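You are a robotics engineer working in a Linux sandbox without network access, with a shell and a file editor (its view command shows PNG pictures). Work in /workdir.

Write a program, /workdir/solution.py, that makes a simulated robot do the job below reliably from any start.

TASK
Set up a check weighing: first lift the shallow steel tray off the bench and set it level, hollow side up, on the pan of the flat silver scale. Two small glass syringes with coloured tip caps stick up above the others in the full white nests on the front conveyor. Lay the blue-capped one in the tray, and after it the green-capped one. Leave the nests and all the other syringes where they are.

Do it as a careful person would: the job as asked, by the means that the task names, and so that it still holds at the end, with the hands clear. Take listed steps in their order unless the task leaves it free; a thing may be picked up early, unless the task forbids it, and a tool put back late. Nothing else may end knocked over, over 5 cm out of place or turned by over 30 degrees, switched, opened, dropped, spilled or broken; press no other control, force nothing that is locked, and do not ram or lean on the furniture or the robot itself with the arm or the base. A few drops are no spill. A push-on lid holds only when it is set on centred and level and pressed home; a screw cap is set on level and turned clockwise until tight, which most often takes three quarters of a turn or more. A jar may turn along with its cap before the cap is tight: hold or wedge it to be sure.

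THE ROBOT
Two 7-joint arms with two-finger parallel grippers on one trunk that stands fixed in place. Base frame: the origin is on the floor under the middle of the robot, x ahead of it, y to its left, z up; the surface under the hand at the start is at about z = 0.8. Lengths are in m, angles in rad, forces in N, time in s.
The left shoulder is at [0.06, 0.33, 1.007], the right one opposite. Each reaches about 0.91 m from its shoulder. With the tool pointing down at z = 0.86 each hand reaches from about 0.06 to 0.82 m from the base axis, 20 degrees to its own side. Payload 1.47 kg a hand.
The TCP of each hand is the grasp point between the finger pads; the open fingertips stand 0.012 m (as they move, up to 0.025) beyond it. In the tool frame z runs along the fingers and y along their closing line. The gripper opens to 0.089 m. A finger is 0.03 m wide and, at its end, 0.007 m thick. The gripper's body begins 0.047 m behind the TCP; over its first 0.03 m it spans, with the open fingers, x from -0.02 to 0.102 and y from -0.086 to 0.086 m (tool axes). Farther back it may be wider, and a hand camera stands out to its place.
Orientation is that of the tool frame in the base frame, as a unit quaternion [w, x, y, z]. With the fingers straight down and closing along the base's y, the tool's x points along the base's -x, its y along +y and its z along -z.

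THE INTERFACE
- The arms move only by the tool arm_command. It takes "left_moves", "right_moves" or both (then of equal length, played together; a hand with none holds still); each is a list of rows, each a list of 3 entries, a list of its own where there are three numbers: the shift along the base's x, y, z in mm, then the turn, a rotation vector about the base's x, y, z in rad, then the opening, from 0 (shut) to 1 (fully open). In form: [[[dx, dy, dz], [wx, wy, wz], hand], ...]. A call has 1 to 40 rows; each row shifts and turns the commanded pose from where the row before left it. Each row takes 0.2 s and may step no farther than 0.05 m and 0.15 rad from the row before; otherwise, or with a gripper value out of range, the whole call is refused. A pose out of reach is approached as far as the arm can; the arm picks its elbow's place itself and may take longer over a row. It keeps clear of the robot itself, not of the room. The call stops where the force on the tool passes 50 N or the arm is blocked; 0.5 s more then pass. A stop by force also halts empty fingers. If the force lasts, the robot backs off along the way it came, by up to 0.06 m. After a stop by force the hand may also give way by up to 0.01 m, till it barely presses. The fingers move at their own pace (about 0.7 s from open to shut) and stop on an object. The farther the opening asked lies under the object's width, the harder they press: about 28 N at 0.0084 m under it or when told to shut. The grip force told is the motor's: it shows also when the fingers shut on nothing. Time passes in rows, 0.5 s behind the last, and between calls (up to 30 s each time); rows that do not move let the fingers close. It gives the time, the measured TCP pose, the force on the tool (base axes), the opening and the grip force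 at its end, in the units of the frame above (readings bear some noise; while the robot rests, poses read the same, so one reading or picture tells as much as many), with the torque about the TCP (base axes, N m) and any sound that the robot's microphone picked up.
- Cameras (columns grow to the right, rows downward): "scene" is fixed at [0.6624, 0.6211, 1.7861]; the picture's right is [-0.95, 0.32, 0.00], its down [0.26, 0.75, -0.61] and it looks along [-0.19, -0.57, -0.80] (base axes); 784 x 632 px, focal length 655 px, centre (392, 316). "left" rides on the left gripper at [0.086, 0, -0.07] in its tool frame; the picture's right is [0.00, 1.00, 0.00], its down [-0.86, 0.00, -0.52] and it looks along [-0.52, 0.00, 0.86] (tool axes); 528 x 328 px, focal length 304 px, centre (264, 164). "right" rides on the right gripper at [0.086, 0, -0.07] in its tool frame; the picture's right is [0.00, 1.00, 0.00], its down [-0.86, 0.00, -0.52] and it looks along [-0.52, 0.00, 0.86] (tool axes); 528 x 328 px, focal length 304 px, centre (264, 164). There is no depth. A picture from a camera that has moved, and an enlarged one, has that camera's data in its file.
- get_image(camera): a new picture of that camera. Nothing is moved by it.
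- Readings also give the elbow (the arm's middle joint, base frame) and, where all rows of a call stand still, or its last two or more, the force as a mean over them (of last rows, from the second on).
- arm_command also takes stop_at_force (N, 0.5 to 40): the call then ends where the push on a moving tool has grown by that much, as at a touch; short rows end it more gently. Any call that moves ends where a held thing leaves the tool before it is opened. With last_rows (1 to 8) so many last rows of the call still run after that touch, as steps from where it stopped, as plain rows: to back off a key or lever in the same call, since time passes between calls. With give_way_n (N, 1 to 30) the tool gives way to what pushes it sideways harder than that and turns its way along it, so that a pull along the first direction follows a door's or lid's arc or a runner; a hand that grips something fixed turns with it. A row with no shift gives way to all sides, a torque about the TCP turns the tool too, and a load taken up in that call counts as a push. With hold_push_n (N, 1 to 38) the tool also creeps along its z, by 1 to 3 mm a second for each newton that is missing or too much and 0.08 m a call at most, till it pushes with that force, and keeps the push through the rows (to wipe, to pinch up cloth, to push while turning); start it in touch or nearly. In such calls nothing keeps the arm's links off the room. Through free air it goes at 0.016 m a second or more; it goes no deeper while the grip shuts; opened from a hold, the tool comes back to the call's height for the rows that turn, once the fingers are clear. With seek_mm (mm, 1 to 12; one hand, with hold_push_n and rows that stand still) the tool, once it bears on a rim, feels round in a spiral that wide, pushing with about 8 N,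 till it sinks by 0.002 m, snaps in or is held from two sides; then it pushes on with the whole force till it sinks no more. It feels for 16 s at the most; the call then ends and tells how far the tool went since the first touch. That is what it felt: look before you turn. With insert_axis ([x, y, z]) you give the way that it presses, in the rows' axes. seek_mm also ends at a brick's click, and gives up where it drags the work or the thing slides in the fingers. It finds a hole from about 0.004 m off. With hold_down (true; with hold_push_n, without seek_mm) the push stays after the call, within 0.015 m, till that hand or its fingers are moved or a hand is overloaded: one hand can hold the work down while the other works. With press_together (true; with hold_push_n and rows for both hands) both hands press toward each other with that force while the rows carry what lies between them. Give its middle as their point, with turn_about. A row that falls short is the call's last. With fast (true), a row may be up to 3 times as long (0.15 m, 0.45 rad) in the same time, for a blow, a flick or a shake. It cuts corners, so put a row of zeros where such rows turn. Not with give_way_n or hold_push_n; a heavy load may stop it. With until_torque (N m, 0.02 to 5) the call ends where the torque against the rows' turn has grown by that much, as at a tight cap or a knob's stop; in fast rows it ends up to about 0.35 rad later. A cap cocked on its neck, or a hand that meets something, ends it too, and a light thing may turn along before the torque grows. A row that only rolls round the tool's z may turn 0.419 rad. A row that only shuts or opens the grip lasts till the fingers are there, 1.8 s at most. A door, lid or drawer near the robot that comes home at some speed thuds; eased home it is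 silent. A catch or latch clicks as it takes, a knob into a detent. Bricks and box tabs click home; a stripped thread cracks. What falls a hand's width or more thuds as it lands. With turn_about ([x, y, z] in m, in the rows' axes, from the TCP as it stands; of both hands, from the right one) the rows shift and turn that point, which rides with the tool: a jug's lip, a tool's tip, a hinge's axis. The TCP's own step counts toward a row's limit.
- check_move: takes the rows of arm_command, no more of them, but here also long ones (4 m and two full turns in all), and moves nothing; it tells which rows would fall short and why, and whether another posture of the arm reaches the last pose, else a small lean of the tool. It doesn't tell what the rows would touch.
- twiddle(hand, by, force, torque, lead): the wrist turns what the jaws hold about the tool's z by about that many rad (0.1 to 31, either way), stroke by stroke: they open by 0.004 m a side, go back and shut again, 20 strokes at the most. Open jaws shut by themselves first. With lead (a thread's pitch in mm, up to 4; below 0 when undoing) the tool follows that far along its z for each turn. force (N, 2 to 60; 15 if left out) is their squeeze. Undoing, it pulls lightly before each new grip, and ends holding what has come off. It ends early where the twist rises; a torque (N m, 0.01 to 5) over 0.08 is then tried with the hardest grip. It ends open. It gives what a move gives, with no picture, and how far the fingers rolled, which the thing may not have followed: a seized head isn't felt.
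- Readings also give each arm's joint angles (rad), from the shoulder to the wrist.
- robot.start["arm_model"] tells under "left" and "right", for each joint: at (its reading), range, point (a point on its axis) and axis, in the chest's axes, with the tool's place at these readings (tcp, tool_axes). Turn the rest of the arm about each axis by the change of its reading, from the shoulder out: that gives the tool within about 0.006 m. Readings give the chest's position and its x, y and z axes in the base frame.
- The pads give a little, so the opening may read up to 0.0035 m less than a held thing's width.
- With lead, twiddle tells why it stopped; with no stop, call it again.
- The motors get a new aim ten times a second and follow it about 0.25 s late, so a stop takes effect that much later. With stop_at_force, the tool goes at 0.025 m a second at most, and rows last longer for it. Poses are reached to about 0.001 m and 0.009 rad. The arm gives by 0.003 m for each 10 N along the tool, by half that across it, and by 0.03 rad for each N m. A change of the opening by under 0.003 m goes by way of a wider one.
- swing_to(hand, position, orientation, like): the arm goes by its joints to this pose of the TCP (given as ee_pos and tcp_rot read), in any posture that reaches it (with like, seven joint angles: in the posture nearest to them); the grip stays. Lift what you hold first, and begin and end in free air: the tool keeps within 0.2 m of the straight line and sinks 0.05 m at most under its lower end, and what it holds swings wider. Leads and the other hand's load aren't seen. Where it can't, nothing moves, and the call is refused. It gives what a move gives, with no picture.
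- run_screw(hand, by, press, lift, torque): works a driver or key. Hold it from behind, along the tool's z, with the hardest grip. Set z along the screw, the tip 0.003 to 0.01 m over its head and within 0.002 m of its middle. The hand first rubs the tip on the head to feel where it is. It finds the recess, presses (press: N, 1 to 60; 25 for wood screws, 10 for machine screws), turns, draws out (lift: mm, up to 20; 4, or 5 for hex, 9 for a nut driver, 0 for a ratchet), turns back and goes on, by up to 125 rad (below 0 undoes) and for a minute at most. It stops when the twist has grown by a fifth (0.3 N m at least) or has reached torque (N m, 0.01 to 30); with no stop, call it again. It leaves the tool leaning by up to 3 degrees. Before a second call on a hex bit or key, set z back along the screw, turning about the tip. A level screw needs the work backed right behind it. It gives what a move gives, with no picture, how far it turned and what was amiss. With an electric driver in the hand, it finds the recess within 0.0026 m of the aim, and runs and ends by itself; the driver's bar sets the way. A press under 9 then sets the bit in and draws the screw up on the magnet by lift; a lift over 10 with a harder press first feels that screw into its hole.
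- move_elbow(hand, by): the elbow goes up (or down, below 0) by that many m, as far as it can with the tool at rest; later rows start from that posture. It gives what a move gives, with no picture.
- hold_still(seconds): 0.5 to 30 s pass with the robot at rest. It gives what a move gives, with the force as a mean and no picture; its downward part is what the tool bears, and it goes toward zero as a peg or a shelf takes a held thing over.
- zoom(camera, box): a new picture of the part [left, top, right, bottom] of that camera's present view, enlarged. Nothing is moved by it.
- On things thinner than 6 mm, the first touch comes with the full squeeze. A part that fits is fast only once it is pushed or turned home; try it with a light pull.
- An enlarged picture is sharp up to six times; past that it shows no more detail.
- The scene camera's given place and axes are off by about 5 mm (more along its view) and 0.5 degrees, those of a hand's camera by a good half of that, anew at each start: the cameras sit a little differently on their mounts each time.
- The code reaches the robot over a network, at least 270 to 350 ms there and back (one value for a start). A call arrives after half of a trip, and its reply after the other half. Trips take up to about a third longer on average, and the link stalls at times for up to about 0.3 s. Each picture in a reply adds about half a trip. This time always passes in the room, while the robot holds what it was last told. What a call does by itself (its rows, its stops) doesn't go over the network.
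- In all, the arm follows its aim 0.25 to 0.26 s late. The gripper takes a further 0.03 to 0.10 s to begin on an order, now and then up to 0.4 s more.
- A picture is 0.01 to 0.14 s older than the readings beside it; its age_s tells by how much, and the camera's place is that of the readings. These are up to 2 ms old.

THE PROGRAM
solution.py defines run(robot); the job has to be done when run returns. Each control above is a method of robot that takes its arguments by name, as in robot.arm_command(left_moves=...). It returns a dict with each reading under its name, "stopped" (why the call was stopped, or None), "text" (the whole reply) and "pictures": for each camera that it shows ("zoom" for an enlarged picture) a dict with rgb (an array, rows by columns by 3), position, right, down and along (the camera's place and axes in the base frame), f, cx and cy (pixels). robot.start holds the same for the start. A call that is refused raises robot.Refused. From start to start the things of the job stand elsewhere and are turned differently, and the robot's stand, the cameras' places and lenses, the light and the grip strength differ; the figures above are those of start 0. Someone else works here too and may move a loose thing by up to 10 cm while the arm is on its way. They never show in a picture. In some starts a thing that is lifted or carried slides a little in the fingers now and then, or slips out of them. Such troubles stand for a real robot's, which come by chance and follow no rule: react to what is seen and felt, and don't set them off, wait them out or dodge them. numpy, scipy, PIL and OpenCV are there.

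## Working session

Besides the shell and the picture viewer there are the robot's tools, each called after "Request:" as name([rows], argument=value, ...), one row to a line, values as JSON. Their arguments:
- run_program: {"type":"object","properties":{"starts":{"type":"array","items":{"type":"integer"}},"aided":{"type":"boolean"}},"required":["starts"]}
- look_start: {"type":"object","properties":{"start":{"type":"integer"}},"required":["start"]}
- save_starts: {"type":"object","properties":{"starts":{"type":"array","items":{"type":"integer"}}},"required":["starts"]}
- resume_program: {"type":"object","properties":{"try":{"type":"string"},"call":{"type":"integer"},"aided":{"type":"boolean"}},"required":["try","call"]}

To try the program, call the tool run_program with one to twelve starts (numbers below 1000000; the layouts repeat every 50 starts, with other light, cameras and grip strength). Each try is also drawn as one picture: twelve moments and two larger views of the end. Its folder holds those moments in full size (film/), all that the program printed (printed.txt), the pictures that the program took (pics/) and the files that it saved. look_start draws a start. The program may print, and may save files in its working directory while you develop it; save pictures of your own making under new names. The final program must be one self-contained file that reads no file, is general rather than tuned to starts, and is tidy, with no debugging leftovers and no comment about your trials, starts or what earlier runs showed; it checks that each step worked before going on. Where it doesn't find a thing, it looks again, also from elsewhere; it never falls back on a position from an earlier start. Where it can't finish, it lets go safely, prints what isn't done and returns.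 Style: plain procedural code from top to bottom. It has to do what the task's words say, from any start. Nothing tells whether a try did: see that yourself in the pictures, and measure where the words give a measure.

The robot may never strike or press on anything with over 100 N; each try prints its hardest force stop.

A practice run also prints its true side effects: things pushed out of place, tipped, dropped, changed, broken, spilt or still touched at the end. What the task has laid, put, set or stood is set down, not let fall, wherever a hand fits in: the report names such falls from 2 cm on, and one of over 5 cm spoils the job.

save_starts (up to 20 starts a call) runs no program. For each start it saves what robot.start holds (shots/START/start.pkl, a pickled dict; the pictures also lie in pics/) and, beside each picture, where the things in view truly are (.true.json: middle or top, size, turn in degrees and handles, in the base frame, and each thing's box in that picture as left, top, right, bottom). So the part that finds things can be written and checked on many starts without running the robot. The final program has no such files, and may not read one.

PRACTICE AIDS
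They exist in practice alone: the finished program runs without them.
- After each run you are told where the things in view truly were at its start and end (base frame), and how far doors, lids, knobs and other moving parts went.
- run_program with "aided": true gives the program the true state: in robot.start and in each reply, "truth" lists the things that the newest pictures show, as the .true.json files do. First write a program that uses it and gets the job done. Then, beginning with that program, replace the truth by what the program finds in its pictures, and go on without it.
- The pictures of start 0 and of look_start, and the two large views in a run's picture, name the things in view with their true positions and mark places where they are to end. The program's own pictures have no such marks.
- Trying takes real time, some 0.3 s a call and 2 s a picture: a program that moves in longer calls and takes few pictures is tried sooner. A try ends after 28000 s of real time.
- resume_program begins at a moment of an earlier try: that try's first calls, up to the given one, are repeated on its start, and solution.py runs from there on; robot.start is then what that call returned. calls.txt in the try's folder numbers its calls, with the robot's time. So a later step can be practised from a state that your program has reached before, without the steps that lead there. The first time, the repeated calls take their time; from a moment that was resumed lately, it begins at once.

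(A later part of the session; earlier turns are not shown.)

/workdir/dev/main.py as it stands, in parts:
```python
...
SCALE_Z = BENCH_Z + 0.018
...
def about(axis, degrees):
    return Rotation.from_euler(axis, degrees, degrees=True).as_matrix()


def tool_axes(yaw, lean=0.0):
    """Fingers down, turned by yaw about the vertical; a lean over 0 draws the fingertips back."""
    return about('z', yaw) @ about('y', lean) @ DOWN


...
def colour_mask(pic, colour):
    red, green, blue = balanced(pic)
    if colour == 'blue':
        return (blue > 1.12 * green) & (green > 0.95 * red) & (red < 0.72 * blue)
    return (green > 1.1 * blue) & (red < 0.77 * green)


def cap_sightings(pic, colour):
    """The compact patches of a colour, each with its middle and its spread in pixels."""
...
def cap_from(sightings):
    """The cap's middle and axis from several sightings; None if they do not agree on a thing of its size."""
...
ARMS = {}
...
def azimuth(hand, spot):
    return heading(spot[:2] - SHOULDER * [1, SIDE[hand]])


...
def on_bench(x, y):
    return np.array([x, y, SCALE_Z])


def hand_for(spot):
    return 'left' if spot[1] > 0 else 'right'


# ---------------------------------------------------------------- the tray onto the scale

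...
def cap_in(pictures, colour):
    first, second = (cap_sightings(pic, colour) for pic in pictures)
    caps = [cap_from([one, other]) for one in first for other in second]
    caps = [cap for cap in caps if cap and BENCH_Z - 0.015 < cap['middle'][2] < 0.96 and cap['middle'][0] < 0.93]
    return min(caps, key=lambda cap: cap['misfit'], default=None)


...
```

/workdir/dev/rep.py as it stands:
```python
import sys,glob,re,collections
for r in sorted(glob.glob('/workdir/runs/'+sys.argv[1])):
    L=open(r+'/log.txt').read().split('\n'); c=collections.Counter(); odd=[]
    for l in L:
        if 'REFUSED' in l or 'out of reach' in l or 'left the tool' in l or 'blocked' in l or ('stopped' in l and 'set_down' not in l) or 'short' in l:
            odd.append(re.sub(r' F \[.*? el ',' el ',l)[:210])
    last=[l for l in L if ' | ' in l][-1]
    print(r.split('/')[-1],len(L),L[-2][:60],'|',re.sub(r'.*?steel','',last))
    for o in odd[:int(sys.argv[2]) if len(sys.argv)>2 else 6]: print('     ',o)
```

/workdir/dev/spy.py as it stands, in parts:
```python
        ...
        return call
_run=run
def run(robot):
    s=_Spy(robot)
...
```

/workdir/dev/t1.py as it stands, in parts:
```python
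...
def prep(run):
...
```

```bash
cd /workdir && sed -n 312,416p dev/main.py; cat dev/t1.py; cat dev/t5.py; ls dev runs
```

```text
def note(reply):
    for hand, arm in ARMS.items():
        w, x, y, z = reply[hand + '_tcp_rot']
        arm.update(place=np.array(reply[hand + '_ee_pos']), axes=Rotation.from_quat([x, y, z, w]).as_matrix(),
                   width=reply[hand + '_grip_width'])


def azimuth(hand, spot):
    return heading(spot[:2] - SHOULDER * [1, SIDE[hand]])


def yaw_along(hand, spot, way):
    """The yaw that lays the fingers' flats along a direction, within the wrist's range."""
    side = SIDE[hand]
    least = side * azimuth(hand, spot) + 20
    return side * (least + (side * heading(way) - least) % 180)


def move(robot, hand, place, axes=None, opening=None, step=0.04, turn=0.12, touch=None):
    """Goes straight to a pose (with touch: till it feels that force); tells whether it got there."""
    arm, side = ARMS[hand], SIDE[hand]
    axes = arm['aim'][1] if axes is None else axes
    before, after = ((side * (heading(each[:, 1]) - 90) + 90) % 360 for each in (arm['aim'][1], axes))
    if abs(after - before) > 150:
        move(robot, hand, arm['aim'][0], about('z', side * (after - before) / 2) @ arm['aim'][1])
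    arm.update(opening=arm['opening'] if opening is None else opening, parked=False)
    shift, spin = place - arm['aim'][0], Rotation.from_matrix(axes @ arm['aim'][1].T).as_rotvec()
    count = int(max(np.linalg.norm(shift) / step, np.linalg.norm(spin) / turn)) + 1
    rows = [[(shift * 1000 / count).tolist(), (spin / count).tolist(), arm['opening']]] * count
    options = {'stop_at_force': touch} if touch else {}
    for first in range(0, count, 40):
        reply = robot.arm_command(**{hand + '_moves': rows[first:first + 40]}, **options)
        if reply['stopped']:
            break
    note(reply)
    arrived = (not reply['stopped'] and np.linalg.norm(arm['place'] - place) < 0.004
               and Rotation.from_matrix(axes @ arm['axes'].T).magnitude() < 0.03)
    arm['aim'] = (place, axes) if arrived else (arm['place'], arm['axes'])
    return arrived


def move_by(robot, hand, shift, **options):
    return move(robot, hand, ARMS[hand]['aim'][0] + shift, **options)


def holds(hand):
    return ARMS[hand]['opening'] == 0 and ARMS[hand]['width'] > 0.0012


def lower(robot, hand, depth):
    """Lowers the hand by depth at most; tells whether what it holds has come to bear on something."""
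    return not move_by(robot, hand, -depth * UP, step=0.003, touch=2.8) and holds(hand)


def let_go(robot, hand):
    if holds(hand):
        move_by(robot, hand, 0.001 * UP, opening=0.25)
    move_by(robot, hand, 0.08 * UP, step=0.015)


def park(robot, hand):
    arm = ARMS[hand]
    if not arm['parked']:
        if arm['place'][2] < 1.03:
            move_by(robot, hand, (1.04 - arm['place'][2]) * UP)
        move(robot, hand, np.array([0.4, 0.43 * SIDE[hand], 1.12]), tool_axes(25 * SIDE[hand]), 0 if holds(hand) else 1)
        arm['parked'] = True


def unpark(robot, hand):
    """Swings a parked hand out with its elbow high, the posture that reaches best."""
    arm = ARMS[hand]
    place, axes = np.array([0.55, 0.22 * SIDE[hand], 1.12]), tool_axes(10 * SIDE[hand], -10)
    x, y, z, w = Rotation.from_matrix(axes).as_quat().tolist()
    try:
        note(robot.swing_to(hand=hand, position=place.tolist(), orientation=[w, x, y, z],
                            like=[0.3, 0.0, 0.0, 1.7, 0.0, 1.1, -2.7]))
        arm.update(aim=(arm['place'], arm['axes']), parked=False)
    except robot.Refused:
        move(robot, hand, place, axes)


def look(robot, hand):
    """A picture from a hand's camera, with the camera's place corrected."""
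    arm = ARMS[hand]
    pic = dict(robot.get_image(camera=hand)['pictures'][hand], tool=(arm['place'], arm['axes'], arm['width']))
    if arm['width'] > FULL_OPENING - 0.002 and len(arm['open_views']) < 6:
        arm['open_views'].append(pic['rgb'])
        shift = camera_shift(arm['open_views'], pic['f'], (pic['cx'], pic['cy']))
        if shift is not None:
            arm['camera_shift'] = shift
    pic['position'] = pic['position'] + arm['camera_shift'] @ [pic['right'], pic['down'], pic['along']]
    return pic


def view(robot, hand, target, distance):
    """A picture of a place: from straight above on the bench, from the front on the conveyor."""
    park(robot, OTHER[hand])
    if ARMS[hand]['parked']:
        unpark(robot, hand)
    reach = np.linalg.norm(target[:2] - SHOULDER * [1, SIDE[hand]])
    turned, lean = (np.interp(reach, (0.37, 0.65), (45, 125)), 31) if target[2] < CONVEYOR_Z else (20, -22)
    axes = tool_axes(azimuth(hand, target) + turned * SIDE[hand], lean)
    move(robot, hand, target - axes @ (distance * CAMERA_ALONG + CAMERA_PLACE), axes, 0 if holds(hand) else 1)
    return look(robot, hand)
import sys,time; sys.path.insert(0,'/workdir/dev')
from data import *
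import main as M
from fing import pose
def prep(run):
    L=load(run)
    for h in('left','right'):
        E=[e for e in L if e['cam']==h and not e['zoom'] and e['read'][h+'_grip_width']>0.087]
        if not E: continue
        d=M.camera_shift([e['pic']['rgb'] for e in E],304,(264,164))
        if d is None: print('nocal',run,h); d=np.zeros(3)
        for e in L:
            if e['cam']==h:
                p=e['pic']; p['position']=p['position']+d[0]*p['right']+d[1]*p['down']+d[2]*p['along']
                p['tool']=(*pose(e['read'],h),e['read'][h+'_grip_width'])
    return L
def terr(f,t):
    if f is None: return None
    return np.round((f['rim']-t['centre']-np.array([0,0,0.008]))*1000,1).tolist(),round((M.heading(f['axes'][:,0])-t['yaw']+90)%180-90,1),round(M.slope(f['axes']),1),t['tilt'],int(f['support']),f['total']

if __name__=='__main__':
  rng=np.random.default_rng(0)
  for r in runs():
    L=prep(r); H=[e for e in L if e['cam']!='scene' and not e['zoom']]
    t0=time.time(); s=M.scale_in(H[0]['pic']); t1=time.time()
    c=np.array(H[0]['truth']['check scale']['centre'])
    g=M.guess_tray(H[1]['pic']); f=M.fit_tray(H[1]['pic'],g); t2=time.time()
    print(r[-7:],s and (np.round((s['middle']-c)[:2]*1000,1),round(M.heading(s['axes'][:,0]),1)),terr(f,H[1]['truth']['steel tray']),'%.2f %.2f'%(t1-t0,t2-t1),'score %.2f, on scale view %.2f'%(g['score'],M.guess_tray(H[0]['pic'])['score']))
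    if len(sys.argv)>1:
      for e in H[2:]:
        t=e['truth'].get('steel tray'); 
        if not t or e['read'][e['cam']+'_ee_pos'][0]>0.62 or e['pic']['along'][2]>-0.6: continue
        g=dict(rim=np.array(t['centre'])+[0,0,0.008]+rng.normal(0,0.003,3)*[1,1,.3],axes=M.about('z',t['yaw']+rng.normal(0,1.5)))
        print('    ',e['n'],e['cam'],np.round(e['read'][e['cam']+'_ee_pos'][2],2),terr(M.fit_tray(e['pic'],g),t))
from t1 import *
import itertools
for r in runs():
    L=prep(r); out=[]
    for e in L:
        t=e['truth'].get('steel tray')
        if e['cam']=='left' and t and 0.82<e['read']['left_ee_pos'][2]<0.865 and e['read']['left_grip_width']>0.03:
            g=dict(rim=np.array(t['centre'])+[0,0,0.008],axes=M.about('z',t['yaw']))
            out.append(str(int(M.tray_stayed(e['pic'],g)))+''.join(str(int(M.tray_stayed(e['pic'],dict(g,rim=g['rim']+g['axes']@d)))) for d in ([0,.007,0],[0,-.007,0],[0.07,0,0],[-.07,0,0],[0,0.02,0],[0,-0.02,0])))
    print(r[-7:],out)
    for h,c in(('right','blue'),('left','green')):
        n=c+' capped syringe'
        st=[e for e in L if e['cam']==h and n in e['truth'] and e['truth'][n]['centre'][2]==0.948 and e['read'][h+'_ee_pos'][0]>0.54 and e['read'][h+'_grip_width']>0.02 and e['pic']['along'][0]>0.5]
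        ly=[e for e in L if e['cam']==h and n in e['truth'] and e['truth'][n]['centre'][2]<0.83 and e['read'][h+'_grip_width']>0.02]
        for A,B in ((st[0],st[1]),(st[0],st[3]),(ly[0],ly[-1])):
            t=B['truth'][n]; a=M.cap_sightings(A['pic'],c); b=M.cap_sightings(B['pic'],c)
            caps=[k for k in (M.cap_from(p) for p in itertools.product(a,b)) if k]
            print('    ',c[0],len(a),len(b),[(np.round((k['middle']-t['centre'])*1000).astype(int).tolist(),bool(k['standing']),int(M.heading(k['axis'])),'%.2f %.2f %.1f'%(k['misfit'],k['up'],k['miss']*1000)) for k in caps])
dev:
aided.py
cal.py
cat.py
data.py
fing.py
kin.py
main.py
mont.py
rep.py
spy.py
summ.py
t1.py
t2.py
t3.py
t4.py
t5.py
t6.py
t7.py
t8.py

runs:
003_start0
004_start0
005_start0
006_start0
006_start1
006_start2
006_start7
007_start11
007_start14
007_start15
007_start21
007_start28
007_start3
007_start32
007_start34
007_start4
007_start9
008_start0
009_start1
009_start14
009_start15
009_start28
009_start32
009_start4
010_start1
010_start15
010_start4
010_start5
```

```bash
cd /workdir/dev && cat data.py && cat > t9.py <<'EOF'
from t1 import *
L=prep('/workdir/runs/010_start5')
E={e['n']:e for e in L}
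for n in (69,71,73,75,81,83,85):
    s=M.cap_sightings(E[n]['pic'],'green'); print(n,[(np.round(x['pixel']),np.round(np.sqrt(np.linalg.eigvalsh(x['spread'])*12),1)) for x in s])
import itertools
for a,b in ((69,71),(73,75),(81,83)):
    for p in itertools.product(M.cap_sightings(E[a]['pic'],'green'),M.cap_sightings(E[b]['pic'],'green')):
        print(a,b,M.cap_from(p))
im=np.vstack([np.hstack([E[a]['pic']['rgb'] for a in r]) for r in ((73,75),(81,83))])
m=np.vstack([np.hstack([M.colour_mask(E[a]['pic'],'green') for a in r]) for r in ((73,75),(81,83))])
im2=im.copy(); im2[m]=(255,0,255)
cv2.imwrite('/tmp/a.png',np.vstack([im,im2])[...,::-1])
EOF
python t9.py
```

```text
import pickle,glob,json,cv2,numpy as np
def load(run):
    L=pickle.load(open(run+'/log.pkl','rb'))
    for e in L: e['pic']['rgb']=cv2.imdecode(e['pic']['rgb'],1); e['run']=run.split('/')[-1]
    return L
def runs(pat='00[67]*'): return sorted(glob.glob('/workdir/runs/'+pat))
def start(s):
    d=pickle.load(open(f'/workdir/shots/{s}/start.pkl','rb')); T={}
    for c in ['scene','left','right']:
        for t in json.load(open(f'/workdir/shots/{s}/pics/000_{c}.true.json'))['things']: T.setdefault(t['name'],t)
    return d,T
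def mont(ims,cols,out):
    h=max(i.shape[0] for i in ims); w=max(i.shape[1] for i in ims); o=[]
    for i in ims:
        z=np.zeros((h,w,3),np.uint8); z[:i.shape[0],:i.shape[1]]=i; o.append(z)
    while len(o)%cols: o.append(o[0]*0)
    cv2.imwrite(out,np.vstack([np.hstack(o[i:i+cols]) for i in range(0,len(o),cols)])[:,:,::-1])
def proj(c,p):
    d=np.asarray(p)-c['position']; z=d@c['along']
    return np.stack([c['cx']-.5+c['f']*(d@c['right'])/z,c['cy']-.5+c['f']*(d@c['down'])/z],-1)
def calibrated(run):
    from fing import feats
    L=load(run)
    for h in('left','right'):
        E=[e for e in L if e['cam']==h and not e['zoom'] and e['read'][h+'_grip_width']>0.087]
        f,_,_=feats([e['pic']['rgb'] for e in E]); w=E[0]['read'][h+'_grip_width']
        za=304*w/(f[1,0]-f[0,0]); dz=0.1193-za
        d=np.array([-(f[:,0].mean()-264)*za/304,0.0195-(f[:,1].mean()-164)*(0.108-dz)/304,dz])
        for e in L:
            if e['cam']==h:
                p=e['pic']; p['position']=p['position']+d[0]*p['right']+d[1]*p['down']+d[2]*p['along']
    return L
69 [(array([226., 103.]), array([ 7.5, 13.5]))]
71 [(array([162., 104.]), array([ 7.8, 15.7]))]
73 [(array([190., 131.]), array([12.3, 28.7])), (array([ 40., 311.]), array([14. , 18.7]))]
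75 [(array([330., 130.]), array([11.9, 29.4])), (array([ 61., 311.]), array([13.4, 17.9]))]
81 [(array([193., 127.]), array([12.3, 28.4])), (array([ 38., 312.]), array([13.2, 18.7]))]
83 [(array([334., 129.]), array([11.9, 29.5])), (array([ 60., 311.]), array([13.3, 17.6]))]
85 [(array([266., 183.]), array([15.2, 35. ]))]
69 71 {'middle': array([0.73866265, 0.1345366 , 0.92647121]), 'axis': array([0., 0., 1.]), 'standing': np.True_, 'misfit': np.float64(0.30484213099742874)}
73 75 {'middle': array([0.73946749, 0.1342509 , 0.92655443]), 'axis': array([0., 0., 1.]), 'standing': np.True_, 'misfit': np.float64(0.32246790126996466)}
73 75 None
73 75 None
73 75 None
81 83 {'middle': array([0.73947263, 0.13406219, 0.92638356]), 'axis': array([0., 0., 1.]), 'standing': np.True_, 'misfit': np.float64(0.3164824178079875)}
81 83 None
81 83 None
81 83 None
```

View /tmp/a.png

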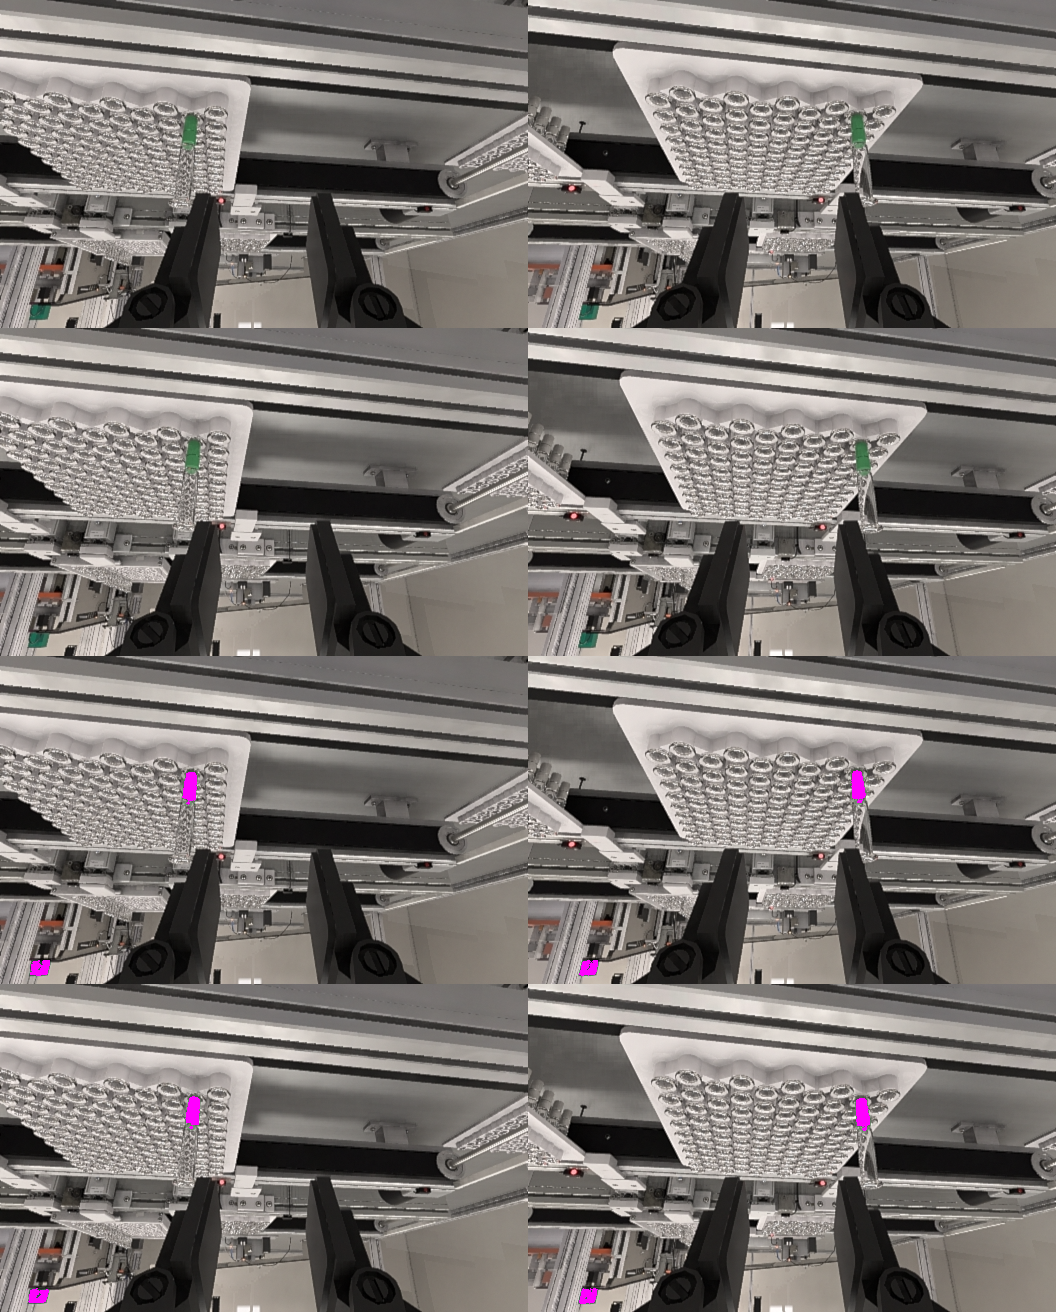

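```bash
cd /workdir/dev && cat > t10.py <<'EOF'
from t1 import *
from scipy.spatial.transform import Rotation
L=prep('/workdir/runs/010_start5')
E={e['n']:e for e in L}
for pair,ns in (((69,71),(73,75)),((77,79),(81,83))):
    cap=M.cap_in([E[n]['pic'] for n in pair],'green'); middle=cap['middle']; hand='left'
    yaw = M.azimuth(hand, middle) + 25
    axes= M.tool_axes(yaw, -35)
    offset = M.about('z', yaw) @ [0.011, 0, 0.027] - axes @ M.FINGER_CORNER
    way_in = np.array([[-0.06, 0.05, 0.06], [-0.06, -0.05, 0.06], [-0.035, 0, 0.01]])@M.about('z',yaw).T
    for n,w in zip(ns,way_in):
        p,a,_=E[n]['pic']['tool']
        print(n,np.round((p-(middle+offset+w))*1000,1),Rotation.from_matrix(axes@a.T).as_rotvec().round(3))
EOF
python t10.py; sed -n 1,56p ../runs/010_start5/log.txt | cut -c1-200 | grep -v get_image
```

```text
73 [-0.2  2.3  0.7] [0.004 0.001 0.004]
75 [-2.4  4.2  1.8] [ 0.003 -0.001  0.001]
81 [-1.6 -0.6  2.6] [-0.001  0.002 -0.002]
83 [-2.5 -0.7  1.7] [-0.001  0.    -0.002]
  #1 2.3s arm_c r park:377<view:409 [0.3986, -0.4289, 1.1241] F [0.5, 0.5, -0.9] w 0.0889 0.0 q [0.7, -0.6, -0.7, 2.0, -0.3, 1.6, -2.6] el 1.28
  #2 5.0s arm_c l view:415<find_scale:438 [0.3697, -0.1293, 1.0465] F [0.5, 0.3, 0.1] w 0.0886 0.0 q [0.9, 0.3, -0.2, 1.5, 0.6, 1.5, -1.9] el 1.27
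  #4 8.5s arm_c l view:415<find_tray:449 [0.4281, 0.1805, 1.136] F [0.4, -0.1, -0.2] w 0.0886 0.0 q [0.6, 0.2, -0.5, 1.4, 0.4, 2.1, -2.6] el 1.29
  #6 11.5s arm_c l view:415<find_tray:456 [0.4353, 0.1578, 1.0162] F [0.6, -0.3, 0.6] w 0.0886 0.0 q [0.7, 0.1, -0.5, 1.7, 0.4, 1.7, -2.6] el 1.29
  #9 15.8s arm_c l grip_tray:501<set_tray:557 [0.3509, 0.1589, 0.941] F [0.3, -0.5, -0.3] w 0.0359 0.1 q [0.7, -0.4, -0.1, 2.5, -0.1, 1.0, -1.3] el 1.30
  #11 20.5s arm_c l grip_tray:505<set_tray:557 [0.35, 0.1596, 0.8617] F [-0.2, -0.9, 0.9] w 0.0359 0.2 q [0.7, -0.3, -0.2, 2.7, -0.1, 0.8, -1.3] el 1.30
  #13 23.3s arm_c l grip_tray:505<set_tray:557 [0.3508, 0.1585, 0.8308] F [0.1, 0.6, -0.6] w 0.0359 0.0 q [0.7, -0.2, -0.2, 2.7, -0.1, 0.6, -1.3] el 1.30
  #15 25.4s arm_c l move_by:354<grip_tray:510 [0.3509, 0.1584, 0.8311] F [-0.2, 0.5, -0.9] w 0.0028 22.6 q [0.7, -0.2, -0.2, 2.7, -0.1, 0.6, -1.3] el 1.30
  #16 26.9s arm_c l <genexpr>:531<follow:531 [0.3499, 0.1572, 0.874] F [0.0, -0.1, 0.6] w 0.0064 0.1 q [0.7, -0.3, -0.1, 2.6, -0.1, 0.8, -1.3] el 1.30
  #17 28.1s arm_c l <genexpr>:531<follow:531 [0.3472, 0.1586, 0.8733] F [-0.6, -0.6, 0.7] w 0.0 20.4 q [0.7, -0.3, -0.1, 2.7, -0.1, 0.8, -1.3] el 1.30 stopped in row 2 (left hand): the held thing left
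  #18 30.3s arm_c l move_by:354<let_go:369 [0.3474, 0.1595, 0.9545] F [0.1, 0.3, -0.6] w 0.0 20.3 q [0.7, -0.5, -0.1, 2.5, -0.1, 1.1, -1.3] el 1.29
  #19 33.0s arm_c l view:415<find_tray:449 [0.4317, 0.1552, 1.0129] F [-0.4, -0.2, -0.2] w 0.0888 0.0 q [0.7, 0.1, -0.5, 1.8, 0.4, 1.7, -2.6] el 1.29
  #22 37.4s arm_c l grip_tray:501<set_tray:557 [0.3389, 0.1598, 0.941] F [-0.4, -0.2, 0.9] w 0.0362 0.0 q [0.7, -0.5, -0.1, 2.6, -0.1, 1.0, -1.3] el 1.29
  #24 42.0s arm_c l grip_tray:505<set_tray:557 [0.3388, 0.1606, 0.8602] F [-0.1, 0.2, 0.0] w 0.0362 0.2 q [0.7, -0.3, -0.2, 2.7, -0.1, 0.8, -1.3] el 1.30
  #26 44.9s arm_c l grip_tray:505<set_tray:557 [0.3384, 0.1603, 0.8315] F [-0.4, 0.5, 0.1] w 0.0362 0.0 q [0.7, -0.2, -0.2, 2.7, -0.1, 0.7, -1.3] el 1.30
  #28 47.1s arm_c l move_by:354<grip_tray:510 [0.3385, 0.1602, 0.831] F [-0.6, 0.5, 0.4] w 0.0028 22.1 q [0.7, -0.2, -0.2, 2.7, -0.1, 0.7, -1.3] el 1.30
  #29 48.6s arm_c l <genexpr>:531<follow:531 [0.3395, 0.1605, 0.8729] F [0.3, 0.9, -2.0] w 0.0028 22.2 q [0.7, -0.3, -0.2, 2.7, -0.1, 0.8, -1.3] el 1.30
  #30 49.7s arm_c l <genexpr>:531<follow:531 [0.3258, 0.1617, 0.8742] F [-0.6, -0.7, -1.8] w 0.0028 22.5 q [0.7, -0.4, -0.1, 2.7, -0.1, 0.8, -1.3] el 1.30
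  #31 54.8s arm_c l <genexpr>:531<follow:531 [0.3246, -0.1498, 0.8734] F [-0.2, 0.0, -1.7] w 0.0028 22.1 q [0.9, 0.4, 0.1, 1.9, -0.1, 0.9, -0.5] el 1.26
  #32 57.9s arm_c l move_by:354<lower:363 [0.3246, -0.1508, 0.849] F [0.4, -0.1, -2.9] w 0.0028 22.1 q [0.9, 0.4, 0.1, 1.9, -0.1, 0.9, -0.4] el 1.26 stopped in row 11 (left hand): the force on the too
  #33 59.5s arm_c l move_by:354<let_go:368 [0.3248, -0.1508, 0.8501] F [-0.2, -0.7, -1.5] w 0.0218 0.1 q [0.9, 0.4, 0.1, 1.9, -0.1, 0.9, -0.4] el 1.26
  #34 61.6s arm_c l move_by:354<let_go:369 [0.3229, -0.1509, 0.9305] F [-0.2, 0.1, 0.0] w 0.0218 0.1 q [0.9, 0.3, 0.2, 1.8, -0.1, 1.1, -0.5] el 1.27
  #35 64.2s arm_c l view:415<find_tray:449 [0.402, -0.125, 1.0148] F [0.0, 0.4, -0.3] w 0.0885 0.1 q [0.5, 0.3, 0.2, 1.6, 0.5, 1.3, -1.7] el 1.27
  #38 66.8s arm_c l move_by:354<park:376 [0.4003, -0.123, 1.0408] F [-0.2, 0.7, 0.3] w 0.0885 0.1 q [0.5, 0.3, 0.2, 1.6, 0.5, 1.3, -1.7] el 1.27
  #39 70.5s arm_c l park:377<view:409 [0.3984, 0.4283, 1.1224] F [0.5, -1.4, 0.3] w 0.0885 0.1 q [0.1, -0.4, -0.3, 2.0, -0.1, 1.6, -2.9] el 1.30
  #40 73.0s swing r view:411<stereo_view:421 [0.5497, -0.2211, 1.12] F [0.4, -0.5, 0.6] w 0.0889 0.0 q [0.5, -0.0, -0.2, 1.7, -0.1, 1.3, -2.7] el 1.30
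  #41 74.6s arm_c r view:415<stereo_view:421 [0.6037, -0.1551, 1.147] F [0.5, 0.0, -0.4] w 0.0889 0.1 q [0.5, 0.1, -0.2, 1.6, -0.2, 1.2, -2.5] el 1.30
  #43 77.2s arm_c r move_by:354<stereo_view:422 [0.5906, -0.2274, 1.1485] F [-0.3, -0.2, -0.3] w 0.0889 0.1 q [0.5, -0.1, -0.2, 1.7, -0.2, 1.1, -2.7] el 1.30
  #45 81.1s arm_c r grip_syringe:622<put_syringe:696 [0.6765, -0.1446, 1.0279] F [0.6, 0.1, -0.6] w 0.0357 0.2 q [0.5, 0.2, -0.2, 1.8, -0.5, 0.7, -2.2] el 1.28
  #47 83.5s arm_c r grip_syringe:622<put_syringe:696 [0.6519, -0.24, 1.0264] F [0.6, 0.3, 0.5] w 0.0357 0.1 q [0.4, 0.1, -0.2, 2.0, -0.5, 0.6, -2.3] el 1.30
  #49 86.0s arm_c r grip_syringe:622<put_syringe:696 [0.6898, -0.1956, 0.9761] F [0.1, -0.7, -0.1] w 0.0357 0.0 q [0.4, 0.3, -0.2, 1.9, -0.5, 0.5, -2.2] el 1.28
  #51 88.3s arm_c r grip_syringe:633<put_syringe:696 [0.7244, -0.2058, 0.9653] F [-0.8, 0.0, -0.2] w 0.0357 0.1 q [0.4, 0.4, -0.2, 1.8, -0.5, 0.5, -2.3] el 1.26
  #52 89.7s arm_c r move_by:354<grip_syringe:639 [0.7242, -0.2057, 0.9654] F [0.4, 0.0, 0.3] w 0.0157 0.0 q [0.4, 0.4, -0.2, 1.8, -0.5, 0.5, -2.3] el 1.26
  #53 91.0s arm_c r move_by:354<grip_syringe:640 [0.7241, -0.2057, 0.9653] F [0.4, -1.0, -0.8] w 0.0105 24.2 q [0.4, 0.4, -0.2, 1.8, -0.5, 0.5, -2.3] el 1.26
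  #54 92.5s arm_c r move_by:354<lay_syringe:664 [0.7254, -0.2051, 0.9851] F [0.3, -0.3, -0.7] w 0.0105 24.6 q [0.4, 0.4, -0.2, 1.7, -0.4, 0.5, -2.3] el 1.26
  #55 96.1s arm_c r lay_syringe:673<put_syringe:697 [0.4992, -0.1963, 0.985] F [-0.1, -0.5, 0.2] w 0.0105 25.0 q [0.4, -0.0, -0.1, 2.0, -0.0, 1.1, -2.1] el 1.30
  #56 99.0s arm_c r lay_syringe:675<put_syringe:697 [0.3586, -0.1922, 0.8858] F [0.2, -0.1, -0.1] w 0.0105 25.1 q [0.4, -0.3, -0.4, 2.8, 0.9, 0.9, -2.2] el 1.30
```

```bash
cd /workdir/dev && python - <<'EOF'
s=open('spy.py').read()
if '_move=move' not in s:
    s=s.replace("_run=run\n","""_move=move
def move(robot,hand,place,axes=None,*a,**k):
    before=ARMS[hand]['aim'][0]
    r=_move(robot,hand,place,axes,*a,**k)
    print('[err]',hand[0],r,np.round((ARMS[hand]['place']-place)*1000,1).tolist(),'went',np.round((place-before)*1000).astype(int).tolist(),'touch' if k.get('touch') else '')
    return r
_run=run
""")
open('spy.py','w').write(s)
s=open('rep.py').read().replace("'set_down' not in l","'lower:' not in l and '<lower' not in l").replace("    for l in L:\n","    L=[l for l in L if not l.startswith('[')]\n    for l in L:\n",1)
open('rep.py','w').write(s)
s=open('main.py').read()
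s=s.replace("arm.update(aim=(arm['place'], arm['axes']), parked=False)","arm.update(aim=(place, axes), parked=False)")
s=s.replace("np.linalg.norm(arm['place'] - place) < 0.004\n","np.linalg.norm(arm['place'] - place) < 0.008\n")
s=s.replace('''def hand_for(spot):
    return 'left' if spot[1] > 0 else 'right'


''','').replace("    return np.array([x, y, SCALE_Z])\n\n\n\n","    return np.array([x, y, SCALE_Z])\n\n\n")
open('main.py','w').write(s)
EOF
cd .. && cat dev/main.py dev/spy.py > solution.py && python -c "import ast;ast.parse(open('solution.py').read())"
```

```text
(no output)
```

Request:
run_program(starts=[6,8,10,12,13,16], aided=true)

```text
start 6: the program ran to its end; ended at 140 s after 84 calls; force stops 0; side effects: none; picture: runs/011_start6/film.png
truly, at the start (base frame, m): steel tray middle [0.413, 0.164, 0.809], turned -19.0 degrees; check scale pan top [0.378, -0.1, 0.818], turned -90.0 degrees; blue capped syringe middle [0.741, -0.159, 0.948], turned -90.0 degrees; green capped syringe middle [0.741, 0.184, 0.948], turned -90.0 degrees; front left syringe nest middle [0.826, 0.125, 0.906], turned -90.0 degrees; front right syringe nest middle [0.826, -0.185, 0.906], turned -90.0 degrees; check scale middle [0.36, -0.1, 0.809], turned -90.0 degrees; red pot lid middle [0.565, -0.18, 0.879], turned -90.0 degrees; check scale tare button middle [0.274, -0.155, 0.819], slid to -0.0 (shut 0.0, open 0.002); reject pot middle [0.565, -0.18, 0.841], turned -90.0 degrees; green pot lid middle [0.575, -0.28, 0.879], turned -90.0 degrees; quality sample pot middle [0.575, -0.28, 0.841], turned -90.0 degrees; grey capped syringe middle [0.575, 0.245, 0.837], turned -90.0 degrees; syringe middle [0.733, -0.108, 0.884], turned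 -90.0 degrees; syringe middle [0.733, -0.142, 0.884], turned -90.0 degrees; syringe middle [0.733, -0.176, 0.884], turned -90.0 degrees
truly, at the end (base frame, m): steel tray middle [0.378, -0.1, 0.827], turned -90.0 degrees; check scale pan top [0.378, -0.1, 0.818], turned -90.0 degrees; blue capped syringe middle [0.359, -0.127, 0.828], turned -178.0 degrees; green capped syringe middle [0.399, -0.07, 0.828], turned -1.0 degrees; front left syringe nest middle [0.826, 0.124, 0.906], turned -90.0 degrees; front right syringe nest middle [0.826, -0.185, 0.906], turned -90.0 degrees; red emergency stop button middle [0.407, -0.645, 0.907], slid to 0.0 (shut 0.0, open 0.007); row lifter switch middle [0.312, -0.645, 0.888], turned to 45.0 degrees (shut -45.0, open 45.0); green pot lid middle [0.575, -0.28, 0.879], turned -90.0 degrees; quality sample pot middle [0.575, -0.28, 0.841], turned -90.0 degrees; green start button middle [0.53, 0.668, 0.86], slid to -0.0 (shut 0.0, open 0.004); grey capped syringe middle [0.575, 0.245, 0.837], turned -90.0 degrees; red pot lid middle [0.565, -0.18, 0.879], turned -90.0 degrees; blue reset button middle [0.405, -0.735, 0.885], slid to -0.0 (shut 0.0, open 0.004); blue sample rack middle [0.575, 0.27, 0.817], turned -90.0 degrees; leak tester lid middle [0.576, 0.74, 0.914], turned to -0.0 degrees (shut 0.0, open 105.0)
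truly, parts that move: check scale tare button slides from 0 (shut) to 2 (open) mm: -0 at the start, -0 to -0 on the way, -0 at the end; green start button slides from 0 (shut) to 4 (open) mm: -0 at the start, -0 to -0 on the way, -0 at the end; leak tester lid turns from 0 (shut) to 105 (open) degrees: -0 at the start, -0 to -0 on the way, -0 at the end; red emergency stop button slides from 0 (shut) to 7 (open) mm: 0 at the start, 0 to 0 on the way, 0 at the end; row lifter switch turns from -45 (shut) to 45 (open) degrees: 45 at the start, 45 to 45 on the way, 45 at the end; blue reset button slides from 0 (shut) to 4 (open) mm: -0 at the start, -0 to -0 on the way, -0 at the end
Done: the tray is on the pan with both syringes in it.

start 8: the program ran to its end; ended at 184 s after 110 calls; force stops 0; side effects: none; picture: runs/011_start8/film.png
truly, at the start (base frame, m): steel tray middle [0.427, 0.187, 0.809], turned -154.0 degrees; check scale pan top [0.378, -0.1, 0.818], turned -90.0 degrees; blue capped syringe middle [0.741, -0.159, 0.948], turned -90.0 degrees; green capped syringe middle [0.741, 0.184, 0.948], turned -90.0 degrees; front left syringe nest middle [0.826, 0.125, 0.906], turned -90.0 degrees; front right syringe nest middle [0.826, -0.185, 0.906], turned -90.0 degrees; red pot lid middle [0.565, -0.18, 0.879], turned -90.0 degrees; check scale middle [0.36, -0.1, 0.809], turned -90.0 degrees; check scale tare button middle [0.274, -0.155, 0.819], slid to -0.0 (shut 0.0, open 0.002); reject pot middle [0.565, -0.18, 0.841], turned -90.0 degrees; green pot lid middle [0.575, -0.28, 0.879], turned -90.0 degrees; grey capped syringe middle [0.575, 0.245, 0.837], turned -90.0 degrees; blue sample rack middle [0.575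, 0.27, 0.817], turned -90.0 degrees; quality sample pot middle [0.575, -0.28, 0.841], turned -90.0 degrees; syringe middle [0.733, -0.108, 0.884], turned -90.0 degrees; syringe middle [0.733, -0.142, 0.884], turned -90.0 degrees
truly, at the end (base frame, m): steel tray middle [0.379, -0.1, 0.827], turned -91.0 degrees; check scale pan top [0.378, -0.1, 0.818], turned -90.0 degrees; blue capped syringe middle [0.362, -0.128, 0.828], turned -180.0 degrees; green capped syringe middle [0.397, -0.071, 0.828], turned -2.0 degrees; front left syringe nest middle [0.826, 0.125, 0.906], turned -90.0 degrees; front right syringe nest middle [0.826, -0.185, 0.906], turned -90.0 degrees; red emergency stop button middle [0.407, -0.645, 0.907], slid to 0.0 (shut 0.0, open 0.007); row lifter switch middle [0.312, -0.645, 0.888], turned to 45.0 degrees (shut -45.0, open 45.0); green pot lid middle [0.575, -0.28, 0.879], turned -90.0 degrees; quality sample pot middle [0.575, -0.28, 0.841], turned -90.0 degrees; green start button middle [0.53, 0.668, 0.86], slid to -0.0 (shut 0.0, open 0.004); grey capped syringe middle [0.575, 0.245, 0.837], turned -90.0 degrees; red pot lid middle [0.565, -0.18, 0.879], turned -90.0 degrees; blue reset button middle [0.405, -0.735, 0.885], slid to -0.0 (shut 0.0, open 0.004); blue sample rack middle [0.575, 0.27, 0.817], turned -90.0 degrees; leak tester lid middle [0.576, 0.74, 0.914], turned to -0.0 degrees (shut 0.0, open 105.0)
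truly, parts that move: check scale tare button slides from 0 (shut) to 2 (open) mm: -0 at the start, -0 to -0 on the way, -0 at the end; green start button slides from 0 (shut) to 4 (open) mm: -0 at the start, -0 to -0 on the way, -0 at the end; leak tester lid turns from 0 (shut) to 105 (open) degrees: -0 at the start, -0 to -0 on the way, -0 at the end; red emergency stop button slides from 0 (shut) to 7 (open) mm: 0 at the start, 0 to 0 on the way, 0 at the end; row lifter switch turns from -45 (shut) to 45 (open) degrees: 45 at the start, 45 to 45 on the way, 45 at the end; blue reset button slides from 0 (shut) to 4 (open) mm: -0 at the start, -0 to -0 on the way, -0 at the end
Done: the tray is on the pan with both syringes in it.

start 10: the program ran to its end; ended at 137 s after 84 calls; force stops 0; side effects: none; picture: runs/011_start10/film.png
truly, at the start (base frame, m): steel tray middle [0.46, 0.073, 0.809], turned 10.0 degrees; check scale pan top [0.378, -0.1, 0.818], turned -90.0 degrees; blue capped syringe middle [0.741, -0.159, 0.948], turned -90.0 degrees; green capped syringe middle [0.741, 0.184, 0.948], turned -90.0 degrees; front left syringe nest middle [0.826, 0.124, 0.906], turned -90.0 degrees; front right syringe nest middle [0.826, -0.185, 0.906], turned -90.0 degrees; grey capped syringe middle [0.575, 0.245, 0.837], turned -90.0 degrees; blue sample rack middle [0.575, 0.27, 0.817], turned -90.0 degrees; red pot lid middle [0.565, -0.18, 0.879], turned -90.0 degrees; check scale tare button middle [0.274, -0.155, 0.819], slid to -0.0 (shut 0.0, open 0.002); check scale middle [0.36, -0.1, 0.809], turned -90.0 degrees; green pot lid middle [0.575, -0.28, 0.879], turned -90.0 degrees; syringe middle [0.733, 0.202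, 0.884], turned -90.0 degrees; syringe middle [0.733, 0.167, 0.884], turned -90.0 degrees; syringe middle [0.733, 0.133, 0.884], turned -90.0 degrees; syringe middle [0.743, 0.185, 0.884], turned -90.0 degrees
truly, at the end (base frame, m): steel tray middle [0.38, -0.102, 0.827], turned 89.0 degrees; check scale pan top [0.378, -0.1, 0.818], turned -90.0 degrees; blue capped syringe middle [0.362, -0.132, 0.828], turned 180.0 degrees; green capped syringe middle [0.397, -0.075, 0.828], turned -3.0 degrees; front left syringe nest middle [0.826, 0.124, 0.906], turned -90.0 degrees; front right syringe nest middle [0.826, -0.185, 0.906], turned -90.0 degrees; red emergency stop button middle [0.407, -0.645, 0.907], slid to 0.0 (shut 0.0, open 0.007); row lifter switch middle [0.312, -0.645, 0.888], turned to 45.0 degrees (shut -45.0, open 45.0); green pot lid middle [0.575, -0.28, 0.879], turned -90.0 degrees; quality sample pot middle [0.575, -0.28, 0.841], turned -90.0 degrees; grey capped syringe middle [0.575, 0.245, 0.837], turned -90.0 degrees; red pot lid middle [0.565, -0.18, 0.879], turned -90.0 degrees; blue sample rack middle [0.575, 0.27, 0.817], turned -90.0 degrees; blue reset button middle [0.405, -0.735, 0.885], slid to -0.0 (shut 0.0, open 0.004); nest stops switch middle [0.312, -0.735, 0.888], turned to -45.0 degrees (shut -45.0, open 45.0); reject pot middle [0.565, -0.18, 0.841], turned -90.0 degrees
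truly, parts that move: check scale tare button slides from 0 (shut) to 2 (open) mm: -0 at the start, -0 to -0 on the way, -0 at the end; red emergency stop button slides from 0 (shut) to 7 (open) mm: 0 at the start, 0 to 0 on the way, 0 at the end; row lifter switch turns from -45 (shut) to 45 (open) degrees: 45 at the start, 45 to 45 on the way, 45 at the end; blue reset button slides from 0 (shut) to 4 (open) mm: -0 at the start, -0 to -0 on the way, -0 at the end; nest stops switch turns from -45 (shut) to 45 (open) degrees: -45 at the start, -45 to -45 on the way, -45 at the end
Done: the tray is on the pan with both syringes in it.

start 12: the program ran to its end; ended at 200 s after 116 calls; force stops 0; side effects: none; picture: runs/011_start12/film.png
truly, at the start (base frame, m): steel tray middle [0.319, 0.192, 0.809], turned 177.0 degrees; check scale pan top [0.378, -0.15, 0.818], turned -90.0 degrees; blue capped syringe middle [0.741, -0.209, 0.948], turned -90.0 degrees; green capped syringe middle [0.741, 0.134, 0.948], turned -90.0 degrees; front left syringe nest middle [0.826, 0.074, 0.906], turned -90.0 degrees; front right syringe nest middle [0.826, -0.235, 0.906], turned -90.0 degrees; check scale middle [0.36, -0.15, 0.809], turned -90.0 degrees; check scale tare button middle [0.274, -0.205, 0.819], slid to -0.0 (shut 0.0, open 0.002); red pot lid middle [0.565, -0.23, 0.879], turned -90.0 degrees; reject pot middle [0.565, -0.23, 0.841], turned -90.0 degrees; green pot lid middle [0.575, -0.33, 0.879], turned -90.0 degrees; grey capped syringe middle [0.575, 0.195, 0.837], turned -90.0 degrees; blue sample rack middle [0.575, 0.22, 0.817], turned -90.0 degrees; quality sample pot middle [0.575, -0.33, 0.841], turned -90.0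 degrees; syringe middle [0.733, -0.158, 0.884], turned -90.0 degrees; syringe middle [0.733, -0.192, 0.884], turned -90.0 degrees
truly, at the end (base frame, m): steel tray middle [0.377, -0.15, 0.827], turned 90.0 degrees; check scale pan top [0.378, -0.15, 0.818], turned -90.0 degrees; blue capped syringe middle [0.36, -0.178, 0.828], turned -178.0 degrees; green capped syringe middle [0.396, -0.12, 0.828], turned 0.0 degrees; front left syringe nest middle [0.826, 0.074, 0.906], turned -90.0 degrees; front right syringe nest middle [0.826, -0.235, 0.906], turned -90.0 degrees; green pot lid middle [0.575, -0.33, 0.879], turned -90.0 degrees; red emergency stop button middle [0.407, -0.695, 0.907], slid to 0.0 (shut 0.0, open 0.007); quality sample pot middle [0.575, -0.33, 0.841], turned -90.0 degrees; red pot lid middle [0.565, -0.23, 0.879], turned -90.0 degrees; row lifter switch middle [0.312, -0.695, 0.888], turned to 45.0 degrees (shut -45.0, open 45.0); reject pot middle [0.565, -0.23, 0.841], turned -90.0 degrees; check scale tare button middle [0.274, -0.205, 0.819], slid to -0.0 (shut 0.0, open 0.002); grey capped syringe middle [0.575, 0.195, 0.837], turned -90.0 degrees; blue sample rack middle [0.575, 0.22, 0.817], turned -90.0 degrees; check scale middle [0.36, -0.15, 0.809], turned -90.0 degrees
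truly, parts that move: check scale tare button slides from 0 (shut) to 2 (open) mm: -0 at the start, -0 to -0 on the way, -0 at the end; red emergency stop button slides from 0 (shut) to 7 (open) mm: 0 at the start, 0 to 0 on the way, 0 at the end; row lifter switch turns from -45 (shut) to 45 (open) degrees: 45 at the start, 45 to 45 on the way, 45 at the end
Done: the tray is on the pan with both syringes in it.

start 13: the program ran to its end; ended at 140 s after 84 calls; force stops 0; side effects: none; picture: runs/011_start13/film.png
truly, at the start (base frame, m): steel tray middle [0.419, 0.173, 0.809], turned -117.0 degrees; check scale pan top [0.378, -0.15, 0.818], turned -90.0 degrees; blue capped syringe middle [0.741, -0.209, 0.948], turned -90.0 degrees; green capped syringe middle [0.741, 0.134, 0.948], turned -90.0 degrees; front left syringe nest middle [0.826, 0.074, 0.906], turned -90.0 degrees; front right syringe nest middle [0.826, -0.235, 0.906], turned -90.0 degrees; grey capped syringe middle [0.575, 0.195, 0.837], turned -90.0 degrees; blue sample rack middle [0.575, 0.22, 0.817], turned -90.0 degrees; check scale middle [0.36, -0.15, 0.809], turned -90.0 degrees; red pot lid middle [0.565, -0.23, 0.879], turned -90.0 degrees; check scale tare button middle [0.274, -0.205, 0.819], slid to -0.0 (shut 0.0, open 0.002); syringe middle [0.733, 0.152, 0.884], turned -90.0 degrees; reject pot middle [0.565, -0.23, 0.841], turned -90.0 degrees; green pot lid middle [0.575, -0.33, 0.879], turned -90.0 degrees; syringe middle [0.733, 0.117, 0.884], turned -90.0 degrees; syringe middle [0.743, 0.135, 0.884], turned -90.0 degrees
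truly, at the end (base frame, m): steel tray middle [0.38, -0.148, 0.827], turned -89.0 degrees; check scale pan top [0.378, -0.15, 0.818], turned -90.0 degrees; blue capped syringe middle [0.362, -0.175, 0.828], turned -178.0 degrees; green capped syringe middle [0.396, -0.12, 0.828], turned -2.0 degrees; front left syringe nest middle [0.826, 0.074, 0.906], turned -90.0 degrees; front right syringe nest middle [0.826, -0.235, 0.906], turned -90.0 degrees; green pot lid middle [0.575, -0.33, 0.879], turned -90.0 degrees; red emergency stop button middle [0.407, -0.695, 0.907], slid to 0.0 (shut 0.0, open 0.007); quality sample pot middle [0.575, -0.33, 0.841], turned -90.0 degrees; red pot lid middle [0.565, -0.23, 0.879], turned -90.0 degrees; row lifter switch middle [0.312, -0.695, 0.888], turned to 45.0 degrees (shut -45.0, open 45.0); reject pot middle [0.565, -0.23, 0.841], turned -90.0 degrees; check scale tare button middle [0.274, -0.205, 0.819], slid to -0.0 (shut 0.0, open 0.002); grey capped syringe middle [0.575, 0.195, 0.837], turned -90.0 degrees; blue sample rack middle [0.575, 0.22, 0.817], turned -90.0 degrees; check scale middle [0.36, -0.15, 0.809], turned -90.0 degrees
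truly, parts that move: check scale tare button slides from 0 (shut) to 2 (open) mm: -0 at the start, -0 to -0 on the way, -0 at the end; red emergency stop button slides from 0 (shut) to 7 (open) mm: 0 at the start, 0 to 0 on the way, 0 at the end; row lifter switch turns from -45 (shut) to 45 (open) degrees: 45 at the start, 45 to 45 on the way, 45 at the end
Done: the tray is on the pan with both syringes in it.

start 16: the program ran to its end; ended at 138 s after 84 calls; force stops 0; side effects: none; picture: runs/011_start16/film.png
truly, at the start (base frame, m): steel tray middle [0.347, 0.049, 0.809], turned -62.0 degrees; check scale pan top [0.378, -0.15, 0.818], turned -90.0 degrees; blue capped syringe middle [0.741, -0.209, 0.948], turned -90.0 degrees; green capped syringe middle [0.741, 0.134, 0.948], turned -90.0 degrees; front left syringe nest middle [0.826, 0.074, 0.906], turned -90.0 degrees; front right syringe nest middle [0.826, -0.235, 0.906], turned -90.0 degrees; check scale middle [0.36, -0.15, 0.809], turned -90.0 degrees; red pot lid middle [0.565, -0.23, 0.879], turned -90.0 degrees; check scale tare button middle [0.274, -0.205, 0.819], slid to -0.0 (shut 0.0, open 0.002); reject pot middle [0.565, -0.23, 0.841], turned -90.0 degrees; green pot lid middle [0.575, -0.33, 0.879], turned -90.0 degrees; grey capped syringe middle [0.575, 0.195, 0.837], turned -90.0 degrees; quality sample pot middle [0.575, -0.33, 0.841], turned -90.0 degrees; blue sample rack middle [0.575, 0.22, 0.817], turned -90.0 degrees
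truly, at the end (base frame, m): steel tray middle [0.378, -0.15, 0.827], turned -89.0 degrees; check scale pan top [0.378, -0.15, 0.818], turned -90.0 degrees; blue capped syringe middle [0.359, -0.181, 0.828], turned -178.0 degrees; green capped syringe middle [0.399, -0.124, 0.828], turned -1.0 degrees; front left syringe nest middle [0.826, 0.074, 0.906], turned -90.0 degrees; front right syringe nest middle [0.826, -0.235, 0.906], turned -90.0 degrees; green pot lid middle [0.575, -0.33, 0.879], turned -90.0 degrees; red emergency stop button middle [0.407, -0.695, 0.907], slid to 0.0 (shut 0.0, open 0.007); quality sample pot middle [0.575, -0.33, 0.841], turned -90.0 degrees; red pot lid middle [0.565, -0.23, 0.879], turned -90.0 degrees; row lifter switch middle [0.312, -0.695, 0.888], turned to 45.0 degrees (shut -45.0, open 45.0); reject pot middle [0.565, -0.23, 0.841], turned -90.0 degrees; check scale tare button middle [0.274, -0.205, 0.819], slid to -0.0 (shut 0.0, open 0.002); grey capped syringe middle [0.575, 0.195, 0.837], turned -90.0 degrees; blue sample rack middle [0.575, 0.22, 0.817], turned -90.0 degrees; check scale middle [0.36, -0.15, 0.809], turned -90.0 degrees
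truly, parts that move: check scale tare button slides from 0 (shut) to 2 (open) mm: -0 at the start, -0 to -0 on the way, -0 at the end; red emergency stop button slides from 0 (shut) to 7 (open) mm: 0 at the start, 0 to 0 on the way, 0 at the end; row lifter switch turns from -45 (shut) to 45 (open) degrees: 45 at the start, 45 to 45 on the way, 45 at the end; blue reset button slides from 0 (shut) to 4 (open) mm: -0 at the start, -0 to -0 on the way, -0 at the end
Done: the tray is on the pan with both syringes in it.
```

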